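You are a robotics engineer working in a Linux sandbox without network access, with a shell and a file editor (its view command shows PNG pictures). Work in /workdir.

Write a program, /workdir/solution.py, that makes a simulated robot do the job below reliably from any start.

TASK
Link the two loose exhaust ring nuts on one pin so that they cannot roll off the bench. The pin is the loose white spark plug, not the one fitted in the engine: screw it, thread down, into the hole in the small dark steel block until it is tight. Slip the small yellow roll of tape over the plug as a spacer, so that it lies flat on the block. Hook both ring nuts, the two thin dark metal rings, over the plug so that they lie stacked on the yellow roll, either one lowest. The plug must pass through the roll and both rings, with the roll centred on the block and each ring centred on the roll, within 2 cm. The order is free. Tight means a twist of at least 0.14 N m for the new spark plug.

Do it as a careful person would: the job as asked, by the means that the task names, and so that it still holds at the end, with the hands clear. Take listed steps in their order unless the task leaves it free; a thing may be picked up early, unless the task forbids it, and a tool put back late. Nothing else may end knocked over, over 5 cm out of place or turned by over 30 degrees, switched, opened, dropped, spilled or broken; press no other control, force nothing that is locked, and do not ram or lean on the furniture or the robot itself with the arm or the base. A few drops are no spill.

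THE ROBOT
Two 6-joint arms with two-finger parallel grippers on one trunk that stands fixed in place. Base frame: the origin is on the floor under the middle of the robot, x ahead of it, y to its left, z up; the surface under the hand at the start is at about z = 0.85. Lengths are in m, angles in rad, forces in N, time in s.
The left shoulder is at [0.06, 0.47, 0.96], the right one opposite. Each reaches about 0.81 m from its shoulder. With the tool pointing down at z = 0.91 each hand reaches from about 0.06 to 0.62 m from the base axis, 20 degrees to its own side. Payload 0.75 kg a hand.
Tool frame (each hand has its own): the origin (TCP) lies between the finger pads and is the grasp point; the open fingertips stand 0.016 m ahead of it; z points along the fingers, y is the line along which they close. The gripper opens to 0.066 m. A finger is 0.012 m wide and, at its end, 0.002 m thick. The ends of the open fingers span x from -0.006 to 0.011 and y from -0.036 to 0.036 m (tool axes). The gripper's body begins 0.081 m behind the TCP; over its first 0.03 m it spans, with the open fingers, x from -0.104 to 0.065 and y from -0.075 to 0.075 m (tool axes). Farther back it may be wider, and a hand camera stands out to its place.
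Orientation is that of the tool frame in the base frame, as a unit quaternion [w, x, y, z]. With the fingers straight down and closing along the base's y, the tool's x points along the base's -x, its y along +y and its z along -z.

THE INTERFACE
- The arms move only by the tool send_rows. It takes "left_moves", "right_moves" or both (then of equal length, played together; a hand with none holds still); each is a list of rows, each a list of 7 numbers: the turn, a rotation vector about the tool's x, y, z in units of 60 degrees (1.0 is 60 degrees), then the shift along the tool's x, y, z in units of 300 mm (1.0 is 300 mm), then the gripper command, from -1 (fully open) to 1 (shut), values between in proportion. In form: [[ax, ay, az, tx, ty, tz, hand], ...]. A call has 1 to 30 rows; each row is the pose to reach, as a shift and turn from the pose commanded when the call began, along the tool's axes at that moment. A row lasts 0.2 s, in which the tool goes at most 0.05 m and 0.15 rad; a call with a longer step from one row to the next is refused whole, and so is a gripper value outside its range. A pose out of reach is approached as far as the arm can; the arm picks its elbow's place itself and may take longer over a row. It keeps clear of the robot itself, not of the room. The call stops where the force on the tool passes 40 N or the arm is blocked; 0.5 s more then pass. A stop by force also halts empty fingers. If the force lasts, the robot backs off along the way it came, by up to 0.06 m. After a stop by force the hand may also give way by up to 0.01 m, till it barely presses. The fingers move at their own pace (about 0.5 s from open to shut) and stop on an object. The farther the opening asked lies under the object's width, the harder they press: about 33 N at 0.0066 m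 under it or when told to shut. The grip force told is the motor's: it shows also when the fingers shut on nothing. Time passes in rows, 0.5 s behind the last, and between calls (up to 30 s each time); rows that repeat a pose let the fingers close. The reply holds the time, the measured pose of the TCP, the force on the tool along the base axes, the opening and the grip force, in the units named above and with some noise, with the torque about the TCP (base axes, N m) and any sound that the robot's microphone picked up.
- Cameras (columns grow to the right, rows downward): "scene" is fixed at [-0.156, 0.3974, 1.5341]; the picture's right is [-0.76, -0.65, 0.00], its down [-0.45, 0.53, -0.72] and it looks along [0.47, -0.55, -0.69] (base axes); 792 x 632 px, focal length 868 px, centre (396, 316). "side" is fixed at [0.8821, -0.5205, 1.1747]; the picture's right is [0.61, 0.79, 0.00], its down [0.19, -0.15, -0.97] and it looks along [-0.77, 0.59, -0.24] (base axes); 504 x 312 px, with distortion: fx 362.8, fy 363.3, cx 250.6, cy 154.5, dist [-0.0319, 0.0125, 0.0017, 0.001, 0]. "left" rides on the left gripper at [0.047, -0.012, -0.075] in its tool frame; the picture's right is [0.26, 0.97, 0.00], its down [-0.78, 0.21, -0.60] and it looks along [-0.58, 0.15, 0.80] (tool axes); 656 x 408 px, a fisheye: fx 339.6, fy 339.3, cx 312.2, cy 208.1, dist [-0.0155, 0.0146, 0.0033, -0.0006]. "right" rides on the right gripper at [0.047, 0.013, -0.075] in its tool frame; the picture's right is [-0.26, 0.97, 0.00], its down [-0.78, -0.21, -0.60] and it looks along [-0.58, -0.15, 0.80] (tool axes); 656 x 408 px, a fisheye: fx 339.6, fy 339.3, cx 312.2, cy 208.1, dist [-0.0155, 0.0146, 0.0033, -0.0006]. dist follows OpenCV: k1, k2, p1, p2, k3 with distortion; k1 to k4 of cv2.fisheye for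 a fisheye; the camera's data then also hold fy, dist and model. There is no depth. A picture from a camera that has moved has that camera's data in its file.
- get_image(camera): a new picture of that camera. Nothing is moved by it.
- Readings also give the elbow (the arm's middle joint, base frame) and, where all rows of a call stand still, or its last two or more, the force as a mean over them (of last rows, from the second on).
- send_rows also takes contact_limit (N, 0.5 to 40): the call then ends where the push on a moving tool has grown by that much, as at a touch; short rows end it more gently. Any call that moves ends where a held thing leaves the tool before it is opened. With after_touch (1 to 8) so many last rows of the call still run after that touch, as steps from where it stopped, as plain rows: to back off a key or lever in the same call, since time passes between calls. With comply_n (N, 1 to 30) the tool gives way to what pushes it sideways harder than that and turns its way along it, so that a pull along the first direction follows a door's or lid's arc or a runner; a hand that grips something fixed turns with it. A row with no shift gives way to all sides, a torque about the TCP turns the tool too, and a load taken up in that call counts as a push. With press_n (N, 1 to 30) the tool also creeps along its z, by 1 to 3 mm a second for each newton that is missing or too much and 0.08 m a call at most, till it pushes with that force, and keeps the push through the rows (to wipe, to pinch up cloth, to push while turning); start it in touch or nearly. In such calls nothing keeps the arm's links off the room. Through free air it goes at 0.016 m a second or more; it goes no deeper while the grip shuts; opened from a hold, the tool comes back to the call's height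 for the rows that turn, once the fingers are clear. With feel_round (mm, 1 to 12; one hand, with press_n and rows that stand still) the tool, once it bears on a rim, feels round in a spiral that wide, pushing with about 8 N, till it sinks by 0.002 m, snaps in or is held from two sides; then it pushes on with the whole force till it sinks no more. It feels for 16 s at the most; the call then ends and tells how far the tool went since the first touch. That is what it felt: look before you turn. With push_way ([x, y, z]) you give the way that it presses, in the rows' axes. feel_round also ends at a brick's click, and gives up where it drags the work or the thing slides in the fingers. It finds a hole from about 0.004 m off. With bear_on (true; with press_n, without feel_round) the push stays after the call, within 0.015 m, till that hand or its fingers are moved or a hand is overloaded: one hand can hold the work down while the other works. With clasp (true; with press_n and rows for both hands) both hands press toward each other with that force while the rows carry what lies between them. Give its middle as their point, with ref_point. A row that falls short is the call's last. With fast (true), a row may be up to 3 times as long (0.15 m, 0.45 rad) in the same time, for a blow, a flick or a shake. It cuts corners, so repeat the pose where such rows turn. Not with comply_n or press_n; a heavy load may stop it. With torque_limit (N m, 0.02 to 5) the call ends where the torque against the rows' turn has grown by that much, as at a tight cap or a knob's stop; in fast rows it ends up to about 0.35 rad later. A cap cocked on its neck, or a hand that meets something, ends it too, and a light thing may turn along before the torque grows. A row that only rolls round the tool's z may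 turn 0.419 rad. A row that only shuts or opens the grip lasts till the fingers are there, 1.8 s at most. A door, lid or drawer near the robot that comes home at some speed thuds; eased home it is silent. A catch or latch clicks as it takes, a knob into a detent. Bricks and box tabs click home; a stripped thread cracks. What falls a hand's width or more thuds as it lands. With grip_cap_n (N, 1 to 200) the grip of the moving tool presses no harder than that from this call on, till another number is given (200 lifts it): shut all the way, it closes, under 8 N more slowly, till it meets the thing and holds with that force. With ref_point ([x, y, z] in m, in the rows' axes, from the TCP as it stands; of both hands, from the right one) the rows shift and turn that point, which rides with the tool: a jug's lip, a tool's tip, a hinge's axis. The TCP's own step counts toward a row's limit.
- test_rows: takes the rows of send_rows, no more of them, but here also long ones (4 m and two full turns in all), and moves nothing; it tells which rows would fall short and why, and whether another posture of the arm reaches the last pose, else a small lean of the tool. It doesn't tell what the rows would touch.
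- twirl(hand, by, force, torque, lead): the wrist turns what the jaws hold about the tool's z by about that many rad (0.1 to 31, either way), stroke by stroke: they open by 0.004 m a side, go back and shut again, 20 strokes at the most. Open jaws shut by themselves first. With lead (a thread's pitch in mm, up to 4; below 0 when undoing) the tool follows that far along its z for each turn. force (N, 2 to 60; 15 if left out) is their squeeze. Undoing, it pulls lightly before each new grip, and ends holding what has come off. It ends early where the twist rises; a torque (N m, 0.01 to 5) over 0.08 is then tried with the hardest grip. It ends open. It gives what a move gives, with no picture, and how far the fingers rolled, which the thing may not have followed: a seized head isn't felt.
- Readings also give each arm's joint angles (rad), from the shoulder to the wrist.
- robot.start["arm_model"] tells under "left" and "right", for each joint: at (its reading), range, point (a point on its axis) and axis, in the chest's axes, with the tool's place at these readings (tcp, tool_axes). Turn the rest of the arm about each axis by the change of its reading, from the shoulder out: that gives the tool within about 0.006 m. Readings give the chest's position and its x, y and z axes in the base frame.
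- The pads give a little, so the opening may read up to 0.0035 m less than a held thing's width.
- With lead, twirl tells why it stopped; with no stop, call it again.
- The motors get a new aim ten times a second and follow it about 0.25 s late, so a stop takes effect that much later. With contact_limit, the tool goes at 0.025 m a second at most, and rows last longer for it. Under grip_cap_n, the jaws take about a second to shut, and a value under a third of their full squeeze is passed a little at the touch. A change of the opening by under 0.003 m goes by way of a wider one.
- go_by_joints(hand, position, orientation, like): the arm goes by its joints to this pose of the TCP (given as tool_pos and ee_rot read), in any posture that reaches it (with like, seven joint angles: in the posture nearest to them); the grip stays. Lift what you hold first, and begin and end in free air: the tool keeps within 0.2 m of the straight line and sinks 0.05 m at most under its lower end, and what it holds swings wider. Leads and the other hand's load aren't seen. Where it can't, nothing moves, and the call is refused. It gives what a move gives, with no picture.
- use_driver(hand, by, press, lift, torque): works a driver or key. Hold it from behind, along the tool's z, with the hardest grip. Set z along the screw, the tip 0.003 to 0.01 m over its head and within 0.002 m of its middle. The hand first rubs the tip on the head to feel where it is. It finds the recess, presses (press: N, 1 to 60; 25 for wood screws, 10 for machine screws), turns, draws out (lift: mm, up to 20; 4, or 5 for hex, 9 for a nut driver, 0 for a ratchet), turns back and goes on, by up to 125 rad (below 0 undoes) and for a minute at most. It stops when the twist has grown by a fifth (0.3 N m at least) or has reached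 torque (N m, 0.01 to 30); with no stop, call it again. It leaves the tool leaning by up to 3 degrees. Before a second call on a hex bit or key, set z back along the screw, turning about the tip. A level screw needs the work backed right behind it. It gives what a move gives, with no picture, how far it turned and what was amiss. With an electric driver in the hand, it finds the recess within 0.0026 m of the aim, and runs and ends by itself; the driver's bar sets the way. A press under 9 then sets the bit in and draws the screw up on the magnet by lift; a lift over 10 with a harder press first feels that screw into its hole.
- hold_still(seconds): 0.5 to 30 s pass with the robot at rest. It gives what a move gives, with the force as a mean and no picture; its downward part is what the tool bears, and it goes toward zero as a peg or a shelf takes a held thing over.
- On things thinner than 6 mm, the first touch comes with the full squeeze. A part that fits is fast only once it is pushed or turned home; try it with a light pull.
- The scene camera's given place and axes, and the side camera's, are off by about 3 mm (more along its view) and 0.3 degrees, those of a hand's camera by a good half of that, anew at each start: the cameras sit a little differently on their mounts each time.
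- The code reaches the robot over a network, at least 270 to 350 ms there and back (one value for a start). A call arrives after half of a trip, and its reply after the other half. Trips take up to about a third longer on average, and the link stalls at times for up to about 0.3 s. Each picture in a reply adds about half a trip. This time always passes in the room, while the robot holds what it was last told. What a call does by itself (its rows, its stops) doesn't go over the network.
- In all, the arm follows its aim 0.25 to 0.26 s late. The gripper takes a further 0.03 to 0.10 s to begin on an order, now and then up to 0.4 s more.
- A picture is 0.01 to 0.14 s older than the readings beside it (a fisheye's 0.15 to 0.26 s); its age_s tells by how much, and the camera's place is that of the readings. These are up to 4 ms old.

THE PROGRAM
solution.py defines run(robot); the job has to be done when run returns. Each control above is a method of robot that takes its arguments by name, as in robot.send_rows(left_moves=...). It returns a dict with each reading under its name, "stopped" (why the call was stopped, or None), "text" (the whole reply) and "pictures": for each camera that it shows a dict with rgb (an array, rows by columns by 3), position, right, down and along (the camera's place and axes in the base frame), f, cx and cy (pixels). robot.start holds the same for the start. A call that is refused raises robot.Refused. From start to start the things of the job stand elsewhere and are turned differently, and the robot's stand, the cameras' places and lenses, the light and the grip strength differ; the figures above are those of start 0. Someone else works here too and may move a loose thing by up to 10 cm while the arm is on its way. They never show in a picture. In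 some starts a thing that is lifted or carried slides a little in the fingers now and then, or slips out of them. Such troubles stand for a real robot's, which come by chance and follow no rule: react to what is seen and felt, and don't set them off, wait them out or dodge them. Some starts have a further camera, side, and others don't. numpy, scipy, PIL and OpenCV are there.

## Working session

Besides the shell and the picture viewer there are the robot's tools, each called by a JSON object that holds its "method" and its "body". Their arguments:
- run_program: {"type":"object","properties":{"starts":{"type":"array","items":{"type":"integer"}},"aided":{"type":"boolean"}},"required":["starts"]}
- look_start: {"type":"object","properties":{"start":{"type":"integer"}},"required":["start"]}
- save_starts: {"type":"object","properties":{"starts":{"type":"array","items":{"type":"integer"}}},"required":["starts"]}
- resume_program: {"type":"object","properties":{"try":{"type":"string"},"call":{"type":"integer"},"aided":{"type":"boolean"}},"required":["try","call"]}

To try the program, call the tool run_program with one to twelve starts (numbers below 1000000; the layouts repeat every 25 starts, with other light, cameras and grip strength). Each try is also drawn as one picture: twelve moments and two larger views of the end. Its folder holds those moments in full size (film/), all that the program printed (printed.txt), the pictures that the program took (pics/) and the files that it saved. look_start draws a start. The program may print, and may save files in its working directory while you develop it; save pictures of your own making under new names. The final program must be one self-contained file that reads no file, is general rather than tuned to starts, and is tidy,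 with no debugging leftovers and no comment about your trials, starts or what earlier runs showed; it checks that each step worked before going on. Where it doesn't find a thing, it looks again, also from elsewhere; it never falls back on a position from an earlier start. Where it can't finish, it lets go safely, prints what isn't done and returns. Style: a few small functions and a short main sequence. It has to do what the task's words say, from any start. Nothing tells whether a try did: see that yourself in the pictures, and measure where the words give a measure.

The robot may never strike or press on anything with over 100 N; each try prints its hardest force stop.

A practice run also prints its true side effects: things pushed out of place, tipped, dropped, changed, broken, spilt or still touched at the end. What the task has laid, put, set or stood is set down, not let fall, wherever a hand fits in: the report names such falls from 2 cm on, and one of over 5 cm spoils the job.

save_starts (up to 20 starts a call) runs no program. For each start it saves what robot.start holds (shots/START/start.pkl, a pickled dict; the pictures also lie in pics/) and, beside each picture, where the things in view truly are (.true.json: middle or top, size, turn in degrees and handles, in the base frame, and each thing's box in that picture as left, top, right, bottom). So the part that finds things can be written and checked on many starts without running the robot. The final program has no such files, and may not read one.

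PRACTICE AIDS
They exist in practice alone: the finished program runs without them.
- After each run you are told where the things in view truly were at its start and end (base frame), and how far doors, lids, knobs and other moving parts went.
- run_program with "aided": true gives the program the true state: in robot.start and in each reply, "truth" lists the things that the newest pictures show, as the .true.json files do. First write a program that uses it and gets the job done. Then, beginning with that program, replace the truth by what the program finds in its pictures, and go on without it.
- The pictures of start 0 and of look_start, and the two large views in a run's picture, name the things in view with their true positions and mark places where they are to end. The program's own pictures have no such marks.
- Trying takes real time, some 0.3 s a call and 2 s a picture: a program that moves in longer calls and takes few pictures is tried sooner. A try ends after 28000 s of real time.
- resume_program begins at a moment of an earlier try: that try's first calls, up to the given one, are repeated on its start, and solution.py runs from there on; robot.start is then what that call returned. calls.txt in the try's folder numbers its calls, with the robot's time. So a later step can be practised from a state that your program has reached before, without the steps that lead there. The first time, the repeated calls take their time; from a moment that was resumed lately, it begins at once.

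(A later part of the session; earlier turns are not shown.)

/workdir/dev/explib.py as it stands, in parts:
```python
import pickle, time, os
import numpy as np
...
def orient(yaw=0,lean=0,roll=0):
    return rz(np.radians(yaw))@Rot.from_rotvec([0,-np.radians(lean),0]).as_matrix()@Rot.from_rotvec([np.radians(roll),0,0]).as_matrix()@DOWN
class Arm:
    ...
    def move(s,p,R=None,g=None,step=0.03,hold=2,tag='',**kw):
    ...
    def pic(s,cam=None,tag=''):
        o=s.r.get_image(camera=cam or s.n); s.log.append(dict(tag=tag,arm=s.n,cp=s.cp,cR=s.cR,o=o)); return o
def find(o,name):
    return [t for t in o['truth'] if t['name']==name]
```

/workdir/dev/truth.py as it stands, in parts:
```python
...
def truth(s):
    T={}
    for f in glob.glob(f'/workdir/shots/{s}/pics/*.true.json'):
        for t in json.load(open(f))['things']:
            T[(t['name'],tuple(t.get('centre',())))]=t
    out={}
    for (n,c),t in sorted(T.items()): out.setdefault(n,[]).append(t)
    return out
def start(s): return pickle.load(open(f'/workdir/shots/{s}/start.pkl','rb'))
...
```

View /workdir/dev/m1.png

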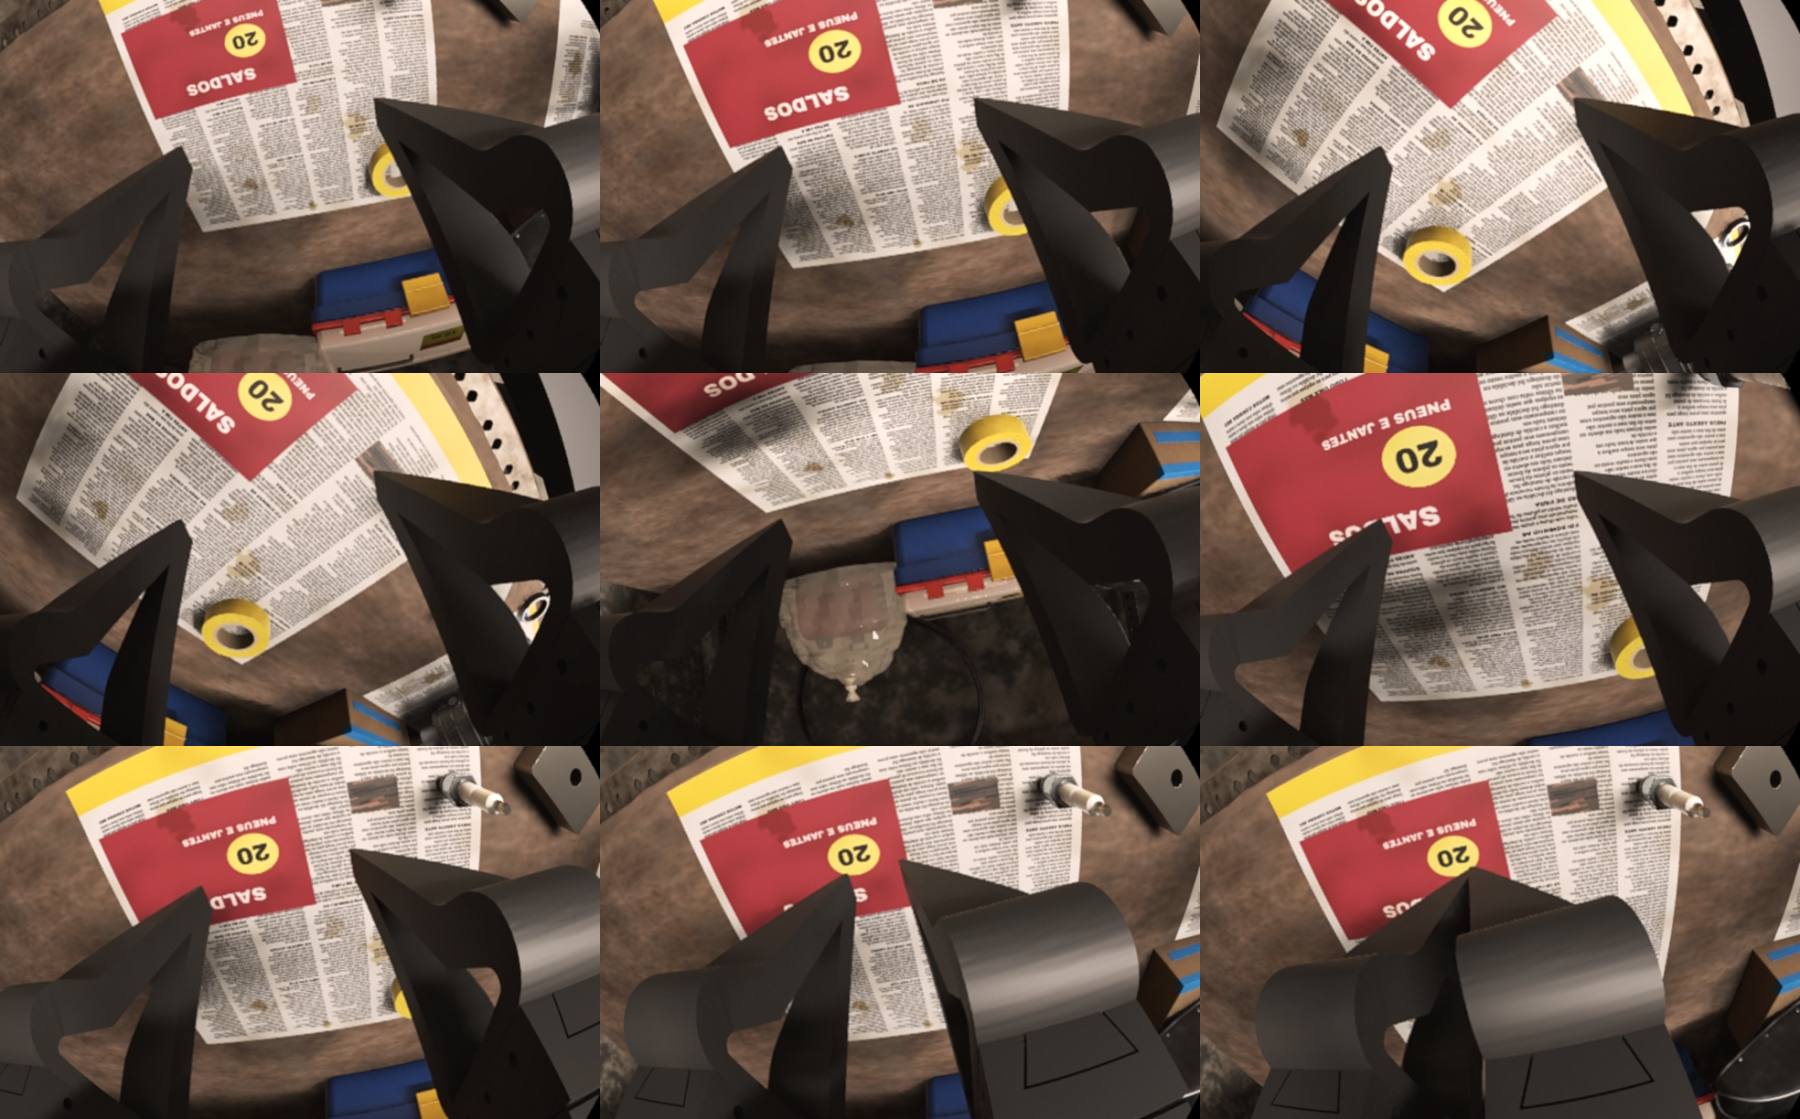

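```bash
cd /workdir; cat > dev/cam.py <<'E'
import numpy as np, cv2
from scipy.spatial.transform import Rotation as Rot
from scipy.optimize import least_squares
class Cam:
    def __init__(s,pic):
        s.rgb=pic['rgb']; s.p=np.array(pic['position'],float)
        M=np.column_stack([pic['right'],pic['down'],pic['along']]); u,_,vt=np.linalg.svd(M); s.R=u@vt
        s.f=np.array([pic['f'],pic.get('fy',pic['f'])]); s.c=np.array([pic['cx'],pic['cy']]); s.model=pic.get('model'); s.d=np.array(pic.get('dist',[0]*5),float)
    def project(s,P,R=None,p=None):
        q=(np.asarray(P)-(s.p if p is None else p))@(s.R if R is None else R)
        x,y,z=q[...,0],q[...,1],q[...,2]
        if s.model=='fisheye':
            r=np.hypot(x,y)+1e-12; t=np.arctan2(r,z); t2=t*t
            k=t*(1+t2*(s.d[0]+t2*(s.d[1]+t2*(s.d[2]+t2*s.d[3]))))/r
            x,y=x*k,y*k
        else:
            x,y=x/z,y/z
            if s.model:
                k1,k2,p1,p2,k3=s.d; r2=x*x+y*y; k=1+r2*(k1+r2*(k2+r2*k3))
                x,y=x*k+2*p1*x*y+p2*(r2+2*x*x),y*k+p1*(r2+2*y*y)+2*p2*x*y
        return np.stack([x,y],-1)*s.f+s.c
    def ray(s,uv):
        m=(np.asarray(uv,float)-s.c)/s.f
        if s.model=='fisheye':
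            rd=np.linalg.norm(m,axis=-1)+1e-12; t=rd.copy()
            for _ in range(8):
                t2=t*t; t=rd/(1+t2*(s.d[0]+t2*(s.d[1]+t2*(s.d[2]+t2*s.d[3]))))
            d=np.concatenate([m*(np.sin(t)/rd)[...,None],np.cos(t)[...,None]],-1)
        else:
            d=np.concatenate([m,np.ones(m.shape[:-1]+(1,))],-1); d/=np.linalg.norm(d,axis=-1,keepdims=True)
        return d@s.R.T
    def onplane(s,uv,z):
        d=s.ray(uv); return s.p+d*((z-s.p[2])/d[...,2])[...,None]
    def ortho(s,x0,y0,nx,ny,res,z):
        X,Y=np.meshgrid(x0+np.arange(nx)*res,y0+np.arange(ny)*res)
        uv=s.project(np.stack([X,Y,np.full_like(X,z)],-1)).astype(np.float32)
        return cv2.remap(s.rgb,uv[...,0],uv[...,1],cv2.INTER_CUBIC)
E
cat > dev/an1.py <<'E'
import pickle,sys
from cam import *
from truth import start
np.set_printoptions(suppress=True,linewidth=200)
def quat2R(q): return Rot.from_quat([q[1],q[2],q[3],q[0]]).as_matrix()
sift=cv2.SIFT_create(4000,contrastThreshold=0.02)
G=(0.25,-0.55,520,520,0.0007,0.8505)
def feats(c):
    g=cv2.cvtColor(c.ortho(*G),cv2.COLOR_RGB2GRAY)
    k,d=sift.detectAndCompute(g,None)
    xy=np.array([a.pt for a in k])*G[4]+G[:2]
    P=np.c_[xy,np.full(len(xy),G[5])]
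    return P,c.project(P),d
def match(a,b):
    m=cv2.BFMatcher().knnMatch(a[2],b[2],k=2)
    m=np.array([(x.queryIdx,x.trainIdx) for x,y in m if x.distance<0.8*y.distance and np.linalg.norm(a[0][x.queryIdx]-b[0][x.trainIdx])<0.05])
    if len(m)<10: return m[:0]
    H,inl=cv2.findHomography(a[0][m[:,0],:2],b[0][m[:,1],:2],cv2.RANSAC,0.001)
    return m[inl[:,0]>0]
for run,st in (('004_start3',3),('004_start28',28)):
    log=pickle.load(open(f'../runs/{run}/log.pkl','rb'))
    cams=[Cam(start(28)['pictures']['scene'])]; info=[None]
    for a,b in zip(log[::2],log[1::2]):
        if a['tag'].startswith('g') and a['tag'] not in('g','g2'): continue
        cams.append(Cam(b['o']['pictures']['right'])); info.append(a)
    F=[feats(c) for c in cams]
    pairs=[(i,j,match(F[i],F[j])) for i in range(len(cams)) for j in range(i)]
    pairs=[(i,j,m[np.random.permutation(len(m))[:60]]) for i,j,m in pairs if len(m)>12]
    base=[(c.R.copy(),c.p.copy()) for c in cams]
    def setx(x):
        for i in range(1,len(cams)):
            cams[i].R=Rot.from_rotvec(x[6*i-6:6*i-3]).as_matrix()@base[i][0]; cams[i].p=base[i][1]+x[6*i-3:6*i]
    def res(x):
        setx(x)
        return np.concatenate([(cams[j].project(cams[i].onplane(F[i][1][m[:,0]],G[5]))-F[j][1][m[:,1]]).ravel() for i,j,m in pairs])
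    r=least_squares(res,np.zeros(6*len(cams)-6),loss='soft_l1',f_scale=0.5,x_scale=0.01); setx(r.x)
    print(run,len(pairs),'with scene',sum(j==0 for i,j,m in pairs),'median res',np.median(abs(r.fun)))
    out=[]
    for i in range(1,len(cams)):
        o=info[i]['o']; p=np.array(o['right_tool_pos']); R=quat2R(o['right_ee_rot'])
        dR=cams[i].R@base[i][0].T; pt=cams[i].p+dR@(p-base[i][1])
        w=Rot.from_matrix(dR).as_rotvec()
        print(info[i]['tag'].ljust(3),'rot base',np.round(np.degrees(w),2),'tool',np.round(np.degrees(R.T@w),2),'dTCP',np.round((pt-p)*1e3,1),'dcam',np.round(r.x[6*i-3:6*i]*1e3,1),o['right_joint angles'])
        out.append((o,dR@R,pt))
    pickle.dump(out,open(f'true_{st}.pkl','wb'))
E
cd dev; time python3 an1.py
```

```text
004_start3 135 with scene 16 median res 0.15409997774889206
a   rot base [-0.57 -0.14  0.54] tool [ 0.57 -0.13 -0.54] dTCP [ 9.5 -2.2 -0.4] dcam [ 9.2 -1.9 -0.6] [0.332, -0.077, 0.0, 1.679, 0.0, 1.532, 0.328]
b   rot base [-0.64 -0.11  0.64] tool [ 0.64 -0.11 -0.65] dTCP [ 9.3 -1.8 -0.8] dcam [ 9.  -1.4 -1. ] [0.332, -0.044, 0.0, 1.876, 0.002, 1.299, 0.328]
c   rot base [-0.58 -0.14  0.62] tool [ 0.58 -0.14 -0.62] dTCP [ 9.2 -1.8 -0.7] dcam [ 8.9 -1.6 -0.9] [0.29, 0.108, 0.0, 1.7, 0.002, 1.333, 0.286]
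d   rot base [-0.67 -0.11  0.6 ] tool [ 0.69 -0.1  -0.58] dTCP [ 9.  -1.6 -1. ] dcam [ 8.8 -1.1 -1.2] [0.138, 0.103, 0.0, 1.74, 0.003, 1.325, 0.133]
e   rot base [-0.67 -0.11  0.66] tool [ 0.69 -0.11 -0.65] dTCP [ 9.3 -1.7 -1. ] dcam [ 9.  -1.3 -1.2] [0.321, -0.007, 0.0, 1.873, 0.003, 1.297, 0.318]
f   rot base [-0.54 -0.3   0.63] tool [ 0.54  0.32 -0.62] dTCP [ 6.9  0.8 -1.1] dcam [ 6.9  1.1 -0.9] [0.33, -0.014, 0.0, 1.878, 0.005, 1.297, -0.712]
g   rot base [-0.32 -0.41  0.59] tool [ 0.19  0.49 -0.59] dTCP [ 3.4 -0.5 -1. ] dcam [ 3.3  0.1 -0.6] [0.33, -0.016, 0.0, 1.88, 0.002, 1.295, -1.765]
g2  rot base [-0.58 -0.32  0.63] tool [ 0.57  0.35 -0.62] dTCP [ 6.7  0.7 -1. ] dcam [ 6.6  1.1 -0.8] [0.328, -0.017, 0.0, 1.88, 0.003, 1.297, -0.719]
h   rot base [-0.56  0.09  0.66] tool [ 0.37 -0.45 -0.65] dTCP [ 8.5 -4.8 -0.9] dcam [ 8.1 -4.1 -1.3] [0.33, -0.017, 0.0, 1.878, 0.007, 1.297, 1.368]
i   rot base [-0.71 -0.16  0.61] tool [ 0.47 -0.16 -0.81] dTCP [ 9.3 -1.6  0.2] dcam [ 9.  -1.6 -0.1] [0.407, -0.206, 0.0, 2.122, -0.164, 0.925, 0.485]
j   rot base [-0.8  -0.19  0.47] tool [ 0.32 -0.2  -0.87] dTCP [ 8.6 -0.8  1.5] dcam [ 8.4 -1.   1. ] [0.515, -0.344, 0.0, 2.365, -0.602, 0.592, 0.937]
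k   rot base [-0.47 -0.02  0.7 ] tool [ 0.63 -0.02 -0.56] dTCP [ 9.3 -1.8 -1.9] dcam [ 9.1 -1.4 -2. ] [0.291, 0.122, 0.0, 1.705, 0.073, 1.564, 0.276]
l   rot base [-0.64 -0.06  0.73] tool [ 0.66 -0.06 -0.71] dTCP [ 9.3 -1.4 -1.3] dcam [ 9.1 -1.1 -1.5] [0.333, 0.066, 0.0, 1.991, 0.01, 1.11, 0.326]
m   rot base [-0.66 -0.02  0.49] tool [ 0.66 -0.01 -0.49] dTCP [ 9.7 -1.3 -0.6] dcam [ 9.6 -0.8 -0.7] [0.25, 0.337, 0.0, 1.391, 0.007, 1.415, 0.243]
n   rot base [-0.58 -0.45  0.49] tool [ 0.47  0.1  -0.74] dTCP [ 7.2  0.6 -0.2] dcam [ 7.2  0.6 -0.2] [0.129, 0.157, 0.0, 1.735, 0.33, 0.951, -0.805]
o   rot base [-0.61 -0.12  0.67] tool [ 0.62 -0.12 -0.67] dTCP [ 9.5 -1.9 -1.2] dcam [ 9.2 -1.6 -1.4] [0.37, -0.134, 0.0, 2.005, 0.003, 1.281, 0.365]
004_start28 134 with scene 16 median res 0.14990693609715322
a   rot base [-0.22 -0.29  0.63] tool [ 0.22 -0.29 -0.63] dTCP [ 6.7 -0.9 -0.4] dcam [ 6.2 -1.1 -0.7] [0.337, -0.063, 0.0, 1.677, 0.003, 1.531, 0.337]
b   rot base [-0.26 -0.27  0.76] tool [ 0.26 -0.26 -0.76] dTCP [ 6.9 -0.5 -0.4] dcam [ 6.4 -0.8 -0.7] [0.332, -0.044, 0.0, 1.869, 0.003, 1.306, 0.33]
c   rot base [-0.25 -0.25  0.72] tool [ 0.25 -0.25 -0.72] dTCP [ 6.8 -0.5 -0.7] dcam [ 6.3 -0.7 -0.9] [0.29, 0.117, 0.0, 1.689, 0.003, 1.335, 0.29]
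d   rot base [-0.31 -0.26  0.71] tool [ 0.33 -0.26 -0.71] dTCP [ 6.3 -0.2 -1. ] dcam [ 5.8 -0.4 -1.3] [0.138, 0.105, 0.0, 1.74, 0.005, 1.321, 0.136]
e   rot base [-0.27 -0.25  0.78] tool [ 0.28 -0.25 -0.77] dTCP [ 7.  -0.7 -0.8] dcam [ 6.5 -1.  -1.1] [0.326, -0.009, 0.0, 1.874, 0.005, 1.295, 0.326]
f   rot base [-0.29 -0.17  0.74] tool [ 0.3   0.17 -0.73] dTCP [ 4.4 -0.8 -0.6] dcam [ 4.6 -0.8 -0.5] [0.33, -0.014, 0.0, 1.876, 0.005, 1.295, -0.712]
g   rot base [-0.33 -0.16  0.72] tool [-0.04  0.38 -0.71] dTCP [ 3.8 -2.8 -0.7] dcam [ 4.1 -2.2 -0.4] [0.33, -0.016, 0.0, 1.878, 0.005, 1.295, -1.763]
g2  rot base [-0.25 -0.15  0.76] tool [ 0.26  0.15 -0.75] dTCP [ 4.6 -0.6 -0.8] dcam [ 4.9 -0.7 -0.7] [0.33, -0.016, 0.0, 1.878, 0.005, 1.295, -0.719]
h   rot base [-0.34 -0.28  0.81] tool [-0.07 -0.45 -0.8 ] dTCP [ 8.3 -2.2 -0.5] dcam [ 7.3 -2.  -0.9] [0.33, -0.017, 0.0, 1.88, 0.005, 1.293, 1.375]
i   rot base [-0.36 -0.3   0.83] tool [ 0.07 -0.31 -0.9 ] dTCP [ 6.6 -0.1 -0.3] dcam [ 6.1 -0.7 -0.7] [0.41, -0.206, 0.0, 2.122, -0.169, 0.93, 0.497]
j   rot base [-0.5  -0.3   0.81] tool [-0.12 -0.31 -0.94] dTCP [6.2 0.4 0.1] dcam [ 5.8 -0.5 -0.5] [0.52, -0.344, 0.0, 2.365, -0.609, 0.597, 0.944]
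k   rot base [-0.13 -0.19  0.71] tool [ 0.31 -0.18 -0.66] dTCP [ 7.  -0.5 -1.1] dcam [ 6.6 -0.6 -1.2] [0.29, 0.12, 0.0, 1.71, 0.077, 1.557, 0.271]
l   rot base [-0.27 -0.19  0.86] tool [ 0.29 -0.19 -0.86] dTCP [ 7.1 -0.2 -0.7] dcam [ 6.7 -0.6 -0.9] [0.323, 0.061, 0.0, 2.004, 0.005, 1.094, 0.319]
m   rot base [-0.26 -0.16  0.6 ] tool [ 0.26 -0.16 -0.6 ] dTCP [ 7.1 -0.2  0. ] dcam [ 6.8 -0.3 -0.2] [0.244, 0.335, 0.0, 1.381, 0.005, 1.426, 0.241]
n   rot base [-0.33 -0.37  0.71] tool [ 0.17 -0.01 -0.85] dTCP [ 4.7 -0.1 -0.5] dcam [ 4.9 -0.6 -0.6] [0.134, 0.154, 0.0, 1.737, 0.325, 0.948, -0.798]
o   rot base [-0.23 -0.25  0.79] tool [ 0.23 -0.25 -0.78] dTCP [ 7.  -0.6 -0.9] dcam [ 6.5 -1.  -1.2] [0.367, -0.134, 0.0, 2.009, 0.003, 1.274, 0.365]
real	1m4.788s
user	1m30.621s
sys	0m0.680s
```

```bash
cd /workdir/dev; cat > an2.py <<'E'
import pickle,sys
from cam import *
from truth import start,truth
np.set_printoptions(suppress=True,linewidth=200)
def quat2R(q): return Rot.from_quat([q[1],q[2],q[3],q[0]]).as_matrix()
sift=cv2.SIFT_create(4000,contrastThreshold=0.02)
def feats(c,off):
    G=(0.25+off[0],-0.55+off[1],400,700,0.001,0.8505)
    g=cv2.cvtColor(c.ortho(*G),cv2.COLOR_RGB2GRAY)
    k,d=sift.detectAndCompute(g,None)
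    xy=np.array([a.pt for a in k])*G[4]+G[:2]
    P=np.c_[xy,np.full(len(xy),G[5])]
    return P-off,c.project(P),d
def match(a,b):
    m=cv2.BFMatcher().knnMatch(a[2],b[2],k=2)
    m=np.array([(x.queryIdx,x.trainIdx) for x,y in m if x.distance<0.8*y.distance and np.linalg.norm(a[0][x.queryIdx]-b[0][x.trainIdx])<0.07])
    if len(m)<10: return m[:0]
    H,inl=cv2.findHomography(a[0][m[:,0],:2],b[0][m[:,1],:2],cv2.RANSAC,0.0015)
    return m[inl[:,0]>0]
ref=feats(Cam(start(28)['pictures']['scene']),np.zeros(3))
for s in range(40):
    st=start(s); off=np.array(truth(s)['new spark plug'][0]['centre'])-[0.34,-0.25,0.887]
    line=f'{s:2d}'
    for cn in ('right','left'):
        c=Cam(st['pictures'][cn]); F=feats(c,off); m=match(F,ref)
        if len(m)<15: line+=' -'; continue
        P=ref[0][m[:,1]]+off; uv=F[1][m[:,0]]
        r=least_squares(lambda x:(c.project(P,Rot.from_rotvec(x[:3]).as_matrix()@c.R,c.p+x[3:])-uv).ravel(),np.zeros(6),loss='soft_l1',f_scale=0.5,x_scale=0.01)
        line+=f' | {cn} n{len(m):3d} {np.round(np.degrees(r.x[:3]),1)} {np.round(r.x[3:]*1e3,1)}'
    print(line)
E
python3 an2.py
```

```text
 0 | right n 23 [ 2.   2.1 -1.5] [ 9.1 -6.7  2.6] | left n 21 [-0.1 -0.7 -2.2] [-0.1 -5.   1.4]
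 1 | right n 38 [-1.3 -0.8  0.6] [ 3.4 -2.3 -1.8] -
 2 | right n 52 [ 1.5  2.9 -2.1] [ 6.8 -7.4  0.4] -
 3 | right n 54 [-0.4 -0.5  0.3] [ 7.7 -2.4 -1.8] -
 4 | right n 36 [1.  0.7 3.2] [10.9 -7.5  1.5] | left n 23 [-0.1 -5.5  2.2] [ -4.8 -15.   -0.5]
 5 | right n 38 [-1.2 -0.4 -1.6] [ 6.9 -1.2  0.8] | left n 45 [-2.1  3.2  2.7] [ 5.9 -0.6  7.6]
 6 | right n 21 [-3.4 -3.3  1.4] [ 6.6 -4.2 -5.4] | left n 20 [0.2 2.2 0.5] [12.9  4.3  6.1]
 7 | right n 46 [1.8 1.2 1.7] [  4.5 -11.7   7. ] | left n 16 [-1.7  2.1 -3. ] [8.1 3.7 8. ]
 8 | right n 61 [ 1.9  2.2 -0.2] [ 7.4 -5.9  2.5] | left n 27 [-0.9  3.3  0.3] [6.4 2.8 4.6]
 9 | right n 59 [ 0.6  0.6 -2.3] [ 5.7 -3.6  7.6] | left n 33 [ 0.8  1.1 -3.7] [7.8 4.3 3.5]
10 | right n 74 [1.7 1.1 0.6] [ 7.7 -4.4  0.6] | left n 22 [ 2.  -2.4  2.4] [ 9.6 -4.9  0.8]
11 | right n 31 [-1.4 -3.8 -4.6] [ 5.1  2.4 -5.2] | left n 21 [ 0.1  0.9 -2.1] [6.1 5.7 3.4]
12 | right n 29 [ 4.9  1.1 -1.3] [10.3 -3.7  1. ] | left n 44 [ 0.1  0.2 -0.3] [7.3 2.8 3. ]
13 | right n 56 [ 0.5 -0.5 -1.7] [4.1 0.5 2.2] -
14 | right n 39 [5.1 1.2 1.8] [-3.2 -7.4  4.1] | left n 23 [ 0.6 -0.1  0. ] [ 4.9 -3.2  5. ]
15 | right n 51 [-3.6 -1.6 -1. ] [ 5.7  1.  -2.7] | left n 21 [-3.2  0.2  0.1] [ 1.4 -1.3  2. ]
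16 | right n 34 [-1.2 -2.4 -1. ] [ 4.1  1.1 -5. ] | left n 39 [ 0.7 -1.5 -0.6] [ 4.6 -0.2  0.6]
17 | right n 38 [-2.4 -3.6 -2.3] [ 5.9  3.9 -6.9] | left n 30 [ 0.2  0.9 -5.3] [3.  6.6 1.2]
18 | right n 52 [ 0.4  1.4 -0.6] [ 6.5 -2.5  1.8] | left n 31 [1.6 1.1 2.7] [9.3 0.2 2.6]
19 | right n 15 [2.8 3.7 1.6] [ 6.6 -9.6  6.7] -
20 | right n 37 [-2.2 -1.5  2.3] [ 6.2 -1.9 -1.3] | left n 15 [ 0.9 -1.3 -1.7] [ 7.3  1.4 -0.1]
21 | right n 17 [ 0.7 -0.3  1.8] [ 3.9 -6.5 -3.3] -
22 | right n 30 [-3.5 -0.2  0.7] [11.  -5.  -0.3] | left n 19 [-0.1 -1.8 -2.2] [ 1.1 -0.2  1.3]
23 - -
24 - -
25 | right n 30 [ 2.4  2.2 -1.7] [ 6.1 -4.6  8.2] | left n 49 [ 0.1 -1.  -2.2] [ 3.8 -2.6 -2.3]
26 | right n 35 [-1.5 -0.4  0.6] [ 6.2 -4.  -2.3] | left n 31 [ 1.  -1.6  2. ] [ 3.6 -1.4  1.1]
27 | right n 47 [ 1.7  2.6 -2.4] [ 6.3 -7.4  2.9] | left n 30 [ 2.2  0.2 -0.2] [11.2 -0.3  2.2]
28 | right n 64 [-0.1 -0.3  0.5] [ 7.3 -0.9 -0.3] | left n 15 [ 3.4 -3.5  0.5] [11.  -7.5 -5.5]
29 | right n 50 [1.5 0.2 3. ] [ 3.1 -6.1  4.7] | left n 21 [-0.3 -5.5  2.1] [ -5.5 -13.7  -3.9]
30 | right n 32 [-1.2 -0.7 -1.7] [ 7.4  0.7 -0.9] | left n 40 [-2.   3.   2.8] [7.6 1.1 3.4]
31 | right n 35 [-4.2 -2.5  1.8] [ 8.  -1.1 -4.2] -
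32 | right n 28 [1.8 0.6 2.1] [  3.5 -11.    2.1] | left n 23 [-1.9  2.8 -3.3] [10.1  7.3  4.4]
33 | right n 50 [ 1.3  2.6 -0.1] [ 7.7 -5.9  0.8] | left n 21 [-0.9  3.2 -0.2] [4.6 3.3 8. ]
34 | right n 50 [ 0.6  1.1 -2.1] [ 7.4 -3.3  2.7] | left n 41 [ 0.4  2.1 -3.7] [7.6 4.  4.6]
35 | right n 43 [1.5 1.  0.8] [ 6.2 -7.5  0.9] | left n 26 [ 1.9 -2.2  2.2] [ 8.8 -2.8 -0.9]
36 | right n 53 [-2.5 -3.1 -4.6] [ 7.   4.9 -2.7] | left n 21 [ 0.4  1.  -2. ] [5.3 1.8 6.8]
37 | right n 34 [ 4.6  2.  -1.4] [ 3.8 -5.5  1.7] | left n 40 [-0.   0.2 -0.4] [6.4 1.3 4.5]
38 | right n 77 [ 0.8 -0.5 -1.8] [ 6.6 -0.3 -1.7] | left n 21 [ 2.2  0.4 -4. ] [10.1  8.   5.7]
39 | right n 24 [4.8 1.1 1.9] [-2.1 -5.5  7. ] | left n 30 [ 0.6 -0.2  0. ] [ 5.8 -0.8  2.8]
```

```bash
cd /workdir; sed -i 's/^import pickle, time, os/import pickle, time, os, builtins\ndef print(*a):\n    with open("out.txt","a") as f: builtins.print(*a,file=f)/' dev/explib.py; cat dev/explib.py > solution.py; cat >> solution.py <<'E'
def run(robot):
    log=[]
    A=Arm(robot,'right',log); B=Arm(robot,'left',log)
    plug=np.array(find(robot.start,'new spark plug')[0]['centre']); plug[2]=0
    B.move([0.2,0.3,1.17],orient())
    A.move([0.2,-0.4,1.15],orient())
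    A.pic('scene',tag='scene'); A.pic('side',tag='side')
    c=plug+[0.04,-0.11,0]
    for tag,d,R in [('a',[0,0,1.08],orient()),('b',[0,0,0.99],orient()),('c',[0.05,0,0.99],orient()),('d',[0.05,-0.1,0.99],orient()),('e',[0,0,0.99],orient()),
                    ('f',[0,0,0.99],orient(60)),('g',[0,0,0.99],orient(120)),('g2',[0,0,0.99],orient(180)),('g3',[0,0,0.99],orient(60)),('h',[0,0,0.99],orient(-60)),('i',[0,0,0.99],orient(0,20)),('j',[0,0,0.99],orient(0,40)),
                    ('k',[0,0,0.99],orient(0,-15)),('l',[0,0,0.94],orient()),('m',[0.1,0,0.99],orient()),('n',[0.12,0.05,0.99],orient(45,25)),('o',[-0.06,0.1,0.99],orient()),
                    ('p',[-0.06,0.2,0.99],orient(0)),('q',[-0.06,0.2,0.99],orient(60)),('r',[-0.06,0.2,0.95],orient(60,20)),('s',[-0.06,0.2,0.95],orient(0,0,20))]:
        A.move(c+d,R,tag=tag); A.pic(tag=tag)
    A.move([0.2,-0.4,1.15],orient())
    c=plug+[-0.04,0.17,0]
    B.move(c+[-0.04,0,1.15],orient())
    for tag,d,R in [('a',[0,0,1.08],orient()),('b',[0,0,0.99],orient()),('c',[0,0,0.99],orient(-60)),('d',[0,0,0.99],orient(-120)),('e',[0,0,0.99],orient(-60,25)),
                    ('f',[0.04,-0.08,0.99],orient(-60,25)),('g',[-0.03,0.08,0.99],orient(0,20)),('h',[-0.03,0.08,0.93],orient(0,30)),('i',[-0.03,0.08,0.96],orient(-40,20))]:
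        B.move(c+d,R,tag=tag); B.pic(tag=tag)
    pickle.dump(log,open('log.pkl','wb'))
E
```

```text
(no output)
```

{"method": "run_program", "body": {"starts": [11,17], "aided": true}}

```text
start 11: the program ran to its end; ended at 105 s after 66 calls; force stops 0; side effects: none; picture: runs/005_start11/film.png
truly, at the start (base frame, m): spark plug stand middle [0.296, -0.029, 0.861], turned 68.0 degrees; insulating tape middle [0.488, -0.1, 0.86], turned -31.0 degrees; exhaust ring nut middle [0.328, 0.097, 0.855], turned 167.0 degrees; exhaust ring nut middle [0.316, 0.14, 0.855], turned 142.0 degrees; new spark plug middle [0.34, -0.15, 0.887], turned -90.0 degrees; black air filter middle [0.396, 0.287, 1.068], turned -91.0 degrees; drive sprocket middle [0.339, 0.257, 0.929], turned to 0.0 degrees (shut 0.0, open 360.0); air box cover middle [0.397, 0.288, 1.079], turned -91.0 degrees; oil filler cap middle [0.456, 0.228, 1.029], turned -90.0 degrees; yellow-edged page middle [0.407, 0.189, 0.85], its own corners [[0.29, 0.341, 0.85], [0.274, 0.052, 0.85], [0.523, 0.037, 0.85], [0.54, 0.327, 0.85]], 100% lying open; gear lever middle [0.316, 0.275, 0.865], turned to -0.0 degrees (shut 0.0, open 24.0); moped engine middle [0.425, 0.32, 0.953], turned -90.0 degrees; advert page middle [0.387, 0.29, 0.85], its own corners [[0.246, 0.408, 0.85], [0.239, 0.183, 0.853], [0.528, 0.173, 0.85], [0.536, 0.397, 0.85]], 100% lying open; sale page middle [0.424, -0.265, 0.85], its own corners [[0.276, -0.118, 0.85], [0.272, -0.407, 0.854], [0.571, -0.413, 0.85], [0.576, -0.123, 0.85]], 100% lying open; flywheel middle [0.341, 0.369, 0.924], turned to 0.4 degrees (shut 0.0, open 360.0); black saddle middle [0.607, 0.055, 0.986], turned -90.0 degrees
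truly, at the end (base frame, m): spark plug stand middle [0.296, -0.029, 0.861], turned 68.0 degrees; insulating tape middle [0.488, -0.1, 0.86], turned -31.0 degrees; exhaust ring nut middle [0.328, 0.097, 0.855], turned 167.0 degrees; exhaust ring nut middle [0.316, 0.14, 0.855], turned 142.0 degrees; drive sprocket middle [0.339, 0.257, 0.929], turned to 0.0 degrees (shut 0.0, open 360.0); gear lever middle [0.316, 0.275, 0.865], turned to -0.0 degrees (shut 0.0, open 24.0); yellow-edged page middle [0.407, 0.189, 0.85], its own corners [[0.29, 0.341, 0.85], [0.274, 0.052, 0.85], [0.523, 0.037, 0.85], [0.54, 0.327, 0.85]], 100% lying open; advert page middle [0.387, 0.29, 0.85], its own corners [[0.246, 0.408, 0.85], [0.239, 0.183, 0.853], [0.528, 0.173, 0.85], [0.536, 0.397, 0.85]], 100% lying open; oil filler cap middle [0.456, 0.228, 1.029], turned -90.0 degrees; black air filter middle [0.396, 0.287, 1.068], turned -91.0 degrees; air box cover middle [0.397, 0.288, 1.079], turned -91.0 degrees; flywheel middle [0.341, 0.369, 0.924], turned to 0.4 degrees (shut 0.0, open 360.0); moped engine middle [0.425, 0.32, 0.953], turned -90.0 degrees; new spark plug middle [0.34, -0.15, 0.887], turned -90.0 degrees; taped carton middle [0.588, 0.085, 0.881], turned -90.0 degrees; black saddle middle [0.607, 0.055, 0.986], turned -90.0 degrees
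truly, parts that move: drive sprocket turns from 0 (shut) to 360 (open) degrees: 0 at the start, 0 to 0 on the way, 0 at the end; gear lever turns from 0 (shut) to 24 (open) degrees: -0 at the start, -0 to -0 on the way, -0 at the end; flywheel turns from 0 (shut) to 360 (open) degrees: 0.4 at the start, 0.4 to 0.4 on the way, 0.4 at the end; brake arm turns from 0 (shut) to 25 (open) degrees: -0 at the start, -0 to -0 on the way, -0 at the end; right red clip turns from 0 (shut) to 80 (open) degrees: -0 at the start, -0 to -0 on the way, -0 at the end; left red clip turns from 0 (shut) to 80 (open) degrees: -0 at the start, -0 to -0 on the way, -0 at the end; yellow latch turns from 0 (shut) to 80 (open) degrees: -0 at the start, -0 to -0 on the way, -0 at the end; clear organiser cover turns from 0 (shut) to 85 (open) degrees: -0 at the start, -0 to -0 on the way, -0 at the end

start 17: the program ran to its end; ended at 103 s after 66 calls; force stops 0; side effects: none; picture: runs/005_start17/film.png
truly, at the start (base frame, m): spark plug stand middle [0.322, -0.047, 0.861], turned 22.0 degrees; insulating tape middle [0.452, -0.212, 0.86], turned 44.0 degrees; exhaust ring nut middle [0.283, 0.059, 0.854], turned 72.0 degrees; exhaust ring nut middle [0.298, 0.137, 0.855], turned 102.0 degrees; new spark plug middle [0.34, -0.15, 0.887], turned -90.0 degrees; oil filler cap middle [0.456, 0.228, 1.029], turned -90.0 degrees; drive sprocket middle [0.339, 0.257, 0.929], turned to 0.0 degrees (shut 0.0, open 360.0); black air filter middle [0.396, 0.287, 1.068], turned -91.0 degrees; air box cover middle [0.397, 0.288, 1.079], turned -91.0 degrees; sale page middle [0.424, -0.265, 0.85], its own corners [[0.276, -0.118, 0.85], [0.272, -0.407, 0.854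], [0.571, -0.413, 0.85], [0.576, -0.123, 0.85]], 100% lying open; yellow-edged page middle [0.407, 0.189, 0.85], its own corners [[0.29, 0.341, 0.85], [0.274, 0.052, 0.85], [0.523, 0.037, 0.85], [0.54, 0.327, 0.85]], 100% lying open; gear lever middle [0.316, 0.275, 0.865], turned to -0.0 degrees (shut 0.0, open 24.0); moped engine middle [0.425, 0.32, 0.953], turned -90.0 degrees; advert page middle [0.387, 0.29, 0.85], its own corners [[0.246, 0.408, 0.85], [0.239, 0.183, 0.853], [0.528, 0.173, 0.85], [0.536, 0.397, 0.85]], 100% lying open; flywheel middle [0.341, 0.369, 0.924], turned to 0.4 degrees (shut 0.0, open 360.0); black saddle middle [0.615, 0.055, 0.986], turned -91.0 degrees
truly, at the end (base frame, m): spark plug stand middle [0.322, -0.047, 0.861], turned 22.0 degrees; insulating tape middle [0.452, -0.212, 0.86], turned 44.0 degrees; exhaust ring nut middle [0.283, 0.059, 0.854], turned 72.0 degrees; exhaust ring nut middle [0.298, 0.137, 0.855], turned 102.0 degrees; drive sprocket middle [0.339, 0.257, 0.929], turned to 0.0 degrees (shut 0.0, open 360.0); gear lever middle [0.316, 0.275, 0.865], turned to -0.0 degrees (shut 0.0, open 24.0); yellow-edged page middle [0.407, 0.189, 0.85], its own corners [[0.29, 0.341, 0.85], [0.274, 0.052, 0.85], [0.523, 0.037, 0.85], [0.54, 0.327, 0.85]], 100% lying open; advert page middle [0.387, 0.29, 0.85], its own corners [[0.246, 0.408, 0.85], [0.239, 0.183, 0.853], [0.528, 0.173, 0.85], [0.536, 0.397, 0.85]], 100% lying open; oil filler cap middle [0.456, 0.228, 1.029], turned -90.0 degrees; black air filter middle [0.396, 0.287, 1.068], turned -91.0 degrees; air box cover middle [0.397, 0.288, 1.079], turned -91.0 degrees; flywheel middle [0.341, 0.369, 0.924], turned to 0.4 degrees (shut 0.0, open 360.0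); moped engine middle [0.425, 0.32, 0.953], turned -90.0 degrees; new spark plug middle [0.34, -0.15, 0.887], turned -90.0 degrees; taped carton middle [0.588, 0.086, 0.881], turned -91.0 degrees; black saddle middle [0.615, 0.055, 0.986], turned -91.0 degrees
truly, parts that move: drive sprocket turns from 0 (shut) to 360 (open) degrees: 0 at the start, 0 to 0 on the way, 0 at the end; gear lever turns from 0 (shut) to 24 (open) degrees: -0 at the start, -0 to -0 on the way, -0 at the end; flywheel turns from 0 (shut) to 360 (open) degrees: 0.4 at the start, 0.4 to 0.4 on the way, 0.4 at the end; left red clip turns from 0 (shut) to 80 (open) degrees: -0 at the start, -0 to -0 on the way, -0 at the end; yellow latch turns from 0 (shut) to 80 (open) degrees: -0 at the start, -0 to -0 on the way, -0 at the end; brake arm turns from 0 (shut) to 25 (open) degrees: -0 at the start, -0 to -0 on the way, -0 at the end; right red clip turns from 0 (shut) to 80 (open) degrees: -0 at the start, -0 to -0 on the way, -0 at the end; clear organiser cover turns from 0 (shut) to 85 (open) degrees: -0 at the start, -0 to -0 on the way, -0 at the end
```

```bash
cd /workdir/dev; cat > ba.py <<'E'
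import pickle,sys
from cam import *
np.set_printoptions(suppress=True,linewidth=200)
def quat2R(q): return Rot.from_quat([q[1],q[2],q[3],q[0]]).as_matrix()
def rv(w): return Rot.from_rotvec(w).as_matrix()
sift=cv2.SIFT_create(3000,contrastThreshold=0.015)
Z=0.8505
def feats(c,res=0.0008):
    G=(0.22,-0.5,int(0.45/res),int(0.85/res),res,Z)
    g=cv2.cvtColor(c.ortho(*G),cv2.COLOR_RGB2GRAY)
    k,d=sift.detectAndCompute(g,None)
    xy=np.array([a.pt for a in k])*G[4]+G[:2]
    P=np.c_[xy,np.full(len(xy),Z)]
    v=(P-c.p)@c.R; v/=np.linalg.norm(v,axis=1,keepdims=True)
    return P,v,d
def match(a,b):
    m=cv2.BFMatcher().knnMatch(a[2],b[2],k=2)
    m=np.array([(x.queryIdx,x.trainIdx) for x,y in m if x.distance<0.8*y.distance and np.linalg.norm(a[0][x.queryIdx]-b[0][x.trainIdx])<0.07])
    if len(m)<10: return m[:0]
    H,inl=cv2.findHomography(a[0][m[:,0],:2],b[0][m[:,1],:2],cv2.RANSAC,0.001)
    return m[inl[:,0]>0]
def bundle(cams,F,pairs,fixed=(0,)):
    I=np.concatenate([[i]*len(m) for i,j,m in pairs]); J=np.concatenate([[j]*len(m) for i,j,m in pairs])
    vi=np.concatenate([F[i][1][m[:,0]] for i,j,m in pairs]); vj=np.concatenate([F[j][1][m[:,1]] for i,j,m in pairs])
    R=np.array([c.R for c in cams]); p=np.array([c.p for c in cams]); n=len(cams)
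    def res(Ri,pi,Rj,pj):
        d=np.einsum('nab,nb->na',Ri[I],vi); P=pi[I]+d*((Z-pi[I][:,2])/d[:,2])[:,None]
        q=np.einsum('nba,nb->na',Rj[J],P-pj[J]); q/=np.linalg.norm(q,axis=1,keepdims=True)
        return (q-vj)*340
    for it in range(15):
        r=res(R,p,R,p); w=1/(1+(r**2).sum(1)/0.5**2); A=np.zeros((len(I),3,12))
        for k in range(6):
            e=np.zeros(6); e[k]=1e-6; R2=rv(e[:3])@R; p2=p+e[3:]
            A[:,:,k]=(res(R2,p2,R,p)-r)/1e-6; A[:,:,6+k]=(res(R,p,R2,p2)-r)/1e-6
        idx=np.c_[I[:,None]*6+np.arange(6),J[:,None]*6+np.arange(6)]
        H=np.eye(6*n)*1; g=np.zeros(6*n)
        np.add.at(H,(idx[:,:,None],idx[:,None,:]),np.einsum('n,nak,nal->nkl',w,A,A)); np.add.at(g,idx,np.einsum('n,nak,na->nk',w,A,r))
        for f in fixed: H[6*f:6*f+6,6*f:6*f+6]+=np.eye(6)*1e14
        x=-np.linalg.solve(H,g).reshape(n,6); R=rv(x[:,:3])@R; p=p+x[:,3:]
    print('median res',np.median(np.linalg.norm(r,axis=1)))
    return R,p
if __name__=='__main__':
  for run in sys.argv[1:]:
    log=pickle.load(open(f'../runs/{run}/log.pkl','rb'))
    cams=[Cam([l for l in log if l['tag']=='scene'][0]['o']['pictures']['scene'])]; info=[None]
    for a,b in zip(log,log[1:]):
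        if b['arm'] in b['o'].get('pictures',{}): cams.append(Cam(b['o']['pictures'][b['arm']])); info.append(a)
    F=[feats(c) for c in cams]
    pairs=[(i,j,match(F[i],F[j])) for i in range(len(cams)) for j in range(i)]
    pairs=[(i,j,m[np.random.permutation(len(m))[:80]]) for i,j,m in pairs if len(m)>14]
    R,p=bundle(cams,F,pairs); out=[]
    for i in range(1,len(cams)):
        o=info[i]['o']; arm=info[i]['arm']; tp=np.array(o[arm+'_tool_pos']); tR=quat2R(o[arm+'_ee_rot'])
        dR=R[i]@cams[i].R.T; pt=p[i]+dR@(tp-cams[i].p); w=Rot.from_matrix(dR).as_rotvec()
        print(arm[0],info[i]['tag'].ljust(3),sum(len(m) for a,b,m in pairs if i in(a,b)),'rot',np.round(np.degrees(w),2),'tool',np.round(np.degrees(tR.T@w),2),'dTCP',np.round((pt-tp)*1e3,1))
        out.append((arm,o,R[i],p[i],cams[i].R,cams[i].p))
    pickle.dump(out,open(f'true_{run}.pkl','wb'))
E
time python3 ba.py 005_start11 005_start17
```

```text
median res 0.29639602721873703
r a   1604 rot [-3.35 -2.21 -4.62] tool [ 3.34 -2.24  4.61] dTCP [ 0.6  3.5 -2.1]
r b   1391 rot [-3.27 -2.07 -3.6 ] tool [ 3.3  -2.12  3.55] dTCP [ 1.3  3.9 -1.5]
r c   1311 rot [-3.44 -1.93 -3.75] tool [ 3.46 -1.96  3.72] dTCP [ 0.4  4.1 -1.5]
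r d   1118 rot [-3.83 -1.27 -3.51] tool [ 3.75 -1.27  3.6 ] dTCP [-0.4  3.5 -1.4]
r e   1360 rot [-3.46 -2.15 -3.48] tool [ 3.38 -2.14  3.56] dTCP [ 1.3  3.9 -1.6]
r f   1584 rot [-3.38 -2.07 -3.51] tool [3.46 1.8  3.58] dTCP [ 0.6  5.8 -1.7]
r g   1585 rot [-3.32 -2.01 -3.5 ] tool [0.14 3.83 3.56] dTCP [-1.5  5.7 -2. ]
r g2  1308 rot [-3.34 -1.96 -3.52] tool [-3.29  1.97  3.57] dTCP [-2.8  3.9 -1.8]
r g3  1576 rot [-3.34 -2.07 -3.5 ] tool [3.44 1.83 3.53] dTCP [ 0.6  5.9 -1.9]
r h   1341 rot [-3.48 -2.14 -3.49] tool [-0.12 -4.05  3.53] dTCP [ 0.4  2.4 -1.7]
r i   1421 rot [-1.37 -2.57 -3.04] tool [ 2.25 -2.57  2.46] dTCP [1.9 6.7 1.8]
r j   1247 rot [ 0.86 -2.95 -2.08] tool [ 0.63 -2.93  2.18] dTCP [ 1.7 11.5  5.7]
r k   1453 rot [-4.74 -1.92 -3.42] tool [ 3.71 -1.93  4.51] dTCP [ 0.7  2.8 -3.8]
r l   1335 rot [-3.33 -2.04 -2.91] tool [ 3.25 -2.02  3.01] dTCP [ 1.5  4.4 -1.5]
r m   1170 rot [-3.59 -1.73 -4.08] tool [ 3.57 -1.77  4.08] dTCP [-0.8  4.1 -1.5]
r n   666 rot [-2.02 -0.2  -3.  ] tool [2.65 1.23 2.15] dTCP [-3.3  8.4 -2.7]
r o   1338 rot [-2.72 -3.04 -3.52] tool [ 2.7  -2.97  3.59] dTCP [ 2.6  4.8 -2.2]
r p   934 rot [-2.33 -3.27 -4.14] tool [ 2.37 -3.28  4.11] dTCP [ 1.8  5.2 -2.7]
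r q   1342 rot [-2.26 -3.2  -4.2 ] tool [3.92 0.33 4.18] dTCP [ 0.7  7.1 -2.3]
r r   544 rot [-1.39 -1.59 -2.82] tool [2.86 0.4  2.02] dTCP [-1.3  8.7 -2.5]
r s   632 rot [-2.39 -1.17 -2.79] tool [ 2.42 -2.03  2.2 ] dTCP [-1.   5.7 -5.2]
l a   769 rot [ 0.32  1.31 -2.14] tool [-0.33  1.25  2.17] dTCP [-1.2  6.8  1.5]
l b   554 rot [ 0.3   1.36 -1.77] tool [-0.31  1.32  1.79] dTCP [-1.   5.5  1.8]
l c   708 rot [ 0.06  1.23 -1.72] tool [1.   0.67 1.74] dTCP [-1.   4.3  1.5]
l d   221 rot [-0.16  1.55 -1.74] tool [ 1.25 -0.88  1.77] dTCP [-1.8  3.7  1.9]
l e   442 rot [ 0.5   0.51 -1.17] tool [0.65 0.69 0.99] dTCP [-0.2  3.8  1. ]
l f   693 rot [ 0.46  0.33 -1.41] tool [0.66 0.56 1.25] dTCP [-0.1  4.9  0.2]
l g   221 rot [ 1.2   0.97 -0.87] tool [-0.83  0.96  1.24] dTCP [-0.5  5.8  0.5]
l h   204 rot [ 1.6   0.58 -0.14] tool [-1.32  0.58  0.92] dTCP [1.2 6.2 0.3]
l i   204 rot [ 0.67  0.52 -0.99] tool [0.16 0.82 1.  ] dTCP [0.2 4.6 0.2]
median res 0.3242820653567541
r a   1380 rot [-3.47 -2.53 -2.29] tool [ 3.46 -2.55  2.3 ] dTCP [ 3.2  1.3 -4.6]
r b   1187 rot [-3.39 -2.45 -1.12] tool [ 3.39 -2.47  1.08] dTCP [ 3.6  1.6 -4.1]
r c   1175 rot [-3.6  -2.24 -1.24] tool [ 3.58 -2.26  1.23] dTCP [ 2.6  1.9 -4.3]
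r d   820 rot [-4.14 -1.41 -0.96] tool [ 4.1  -1.43  1.08] dTCP [ 1.9  1.  -3.9]
r e   1242 rot [-3.54 -2.41 -0.93] tool [ 3.52 -2.41  1.02] dTCP [ 3.5  1.5 -4.5]
r f   1461 rot [-3.59 -2.24 -0.99] tool [3.74 1.94 1.06] dTCP [ 2.3  1.8 -4.4]
r g   1468 rot [-3.75 -2.25 -0.95] tool [0.1  4.35 1.02] dTCP [ 1.6  0.9 -4.1]
r g2  1152 rot [-3.8  -2.47 -0.96] tool [-3.78  2.46  1.05] dTCP [ 1.5 -0.5 -4.2]
r g3  1458 rot [-3.57 -2.2  -0.96] tool [3.67 2.   1.02] dTCP [ 2.2  2.  -4.4]
r h   1214 rot [-3.64 -2.59 -0.95] tool [-0.41 -4.43  1.01] dTCP [ 3.9  0.3 -4.4]
r i   1089 rot [-1.9  -2.78 -0.33] tool [ 1.88 -2.8  -0.28] dTCP [ 4.8  4.9 -0.7]
r j   785 rot [-0.39 -3.01  0.75] tool [-0.16 -3.02 -0.79] dTCP [ 4.5 11.8  3.3]
r k   1356 rot [-4.45 -2.16 -1.11] tool [ 4.02 -2.15  2.21] dTCP [ 2.3  0.7 -6.4]
r l   1146 rot [-3.35 -2.29 -0.28] tool [ 3.33 -2.3   0.39] dTCP [ 3.3  1.9 -4.3]
r m   777 rot [-3.8  -1.96 -1.61] tool [ 3.79 -1.98  1.61] dTCP [ 1.6  2.7 -4.6]
r n   412 rot [-2.76 -1.03 -0.59] tool [ 2.7   1.21 -0.51] dTCP [-1.6  6.4 -6.2]
r o   1069 rot [-2.6  -3.3  -1.05] tool [ 2.61 -3.26  1.16] dTCP [ 4.6  2.6 -4.6]
r p   1033 rot [-2.1  -3.64 -1.75] tool [ 2.12 -3.63  1.75] dTCP [ 2.9  3.4 -4.7]
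r q   916 rot [-2.19 -3.46 -1.78] tool [4.09 0.14 1.77] dTCP [ 1.6  3.9 -4.7]
r r   436 rot [-1.56 -2.31 -0.2 ] tool [ 2.71  0.2  -0.67] dTCP [-0.5  6.2 -4. ]
r s   708 rot [-2.34 -2.1  -0.42] tool [ 2.36 -2.09 -0.34] dTCP [-0.2  4.6 -7.1]
l a   844 rot [ 0.16  1.13 -5.2 ] tool [-0.23  1.01  5.22] dTCP [-2.5  4.  -1.7]
l b   557 rot [ 0.12  1.19 -4.83] tool [-0.17  1.1   4.85] dTCP [-2.6  4.1 -1.4]
l c   874 rot [-0.09  1.09 -4.81] tool [0.89 0.49 4.82] dTCP [-0.4  3.7 -2.2]
l d   336 rot [-0.12  1.49 -4.81] tool [ 1.19 -0.76  4.83] dTCP [ 0.4  1.8 -0.9]
l e   528 rot [ 1.02 -0.85 -4.06] tool [0.49 0.46 4.22] dTCP [ 1.   3.5 -3.1]
l f   532 rot [ 1.11 -1.02 -4.21] tool [0.49 0.46 4.42] dTCP [ 0.8  3.7 -3.4]
l g   278 rot [ 2.16  0.97 -4.1 ] tool [-0.65  0.94  4.59] dTCP [-2.1  5.  -3.2]
l h   215 rot [ 3.1   0.65 -3.36] tool [-0.99  0.71  4.45] dTCP [-0.4  5.8 -3.5]
l i   245 rot [ 1.56 -0.19 -3.98] tool [0.07 0.82 4.2 ] dTCP [-0.3  4.4 -3. ]
real	0m32.900s
user	0m56.525s
sys	0m0.686s
```

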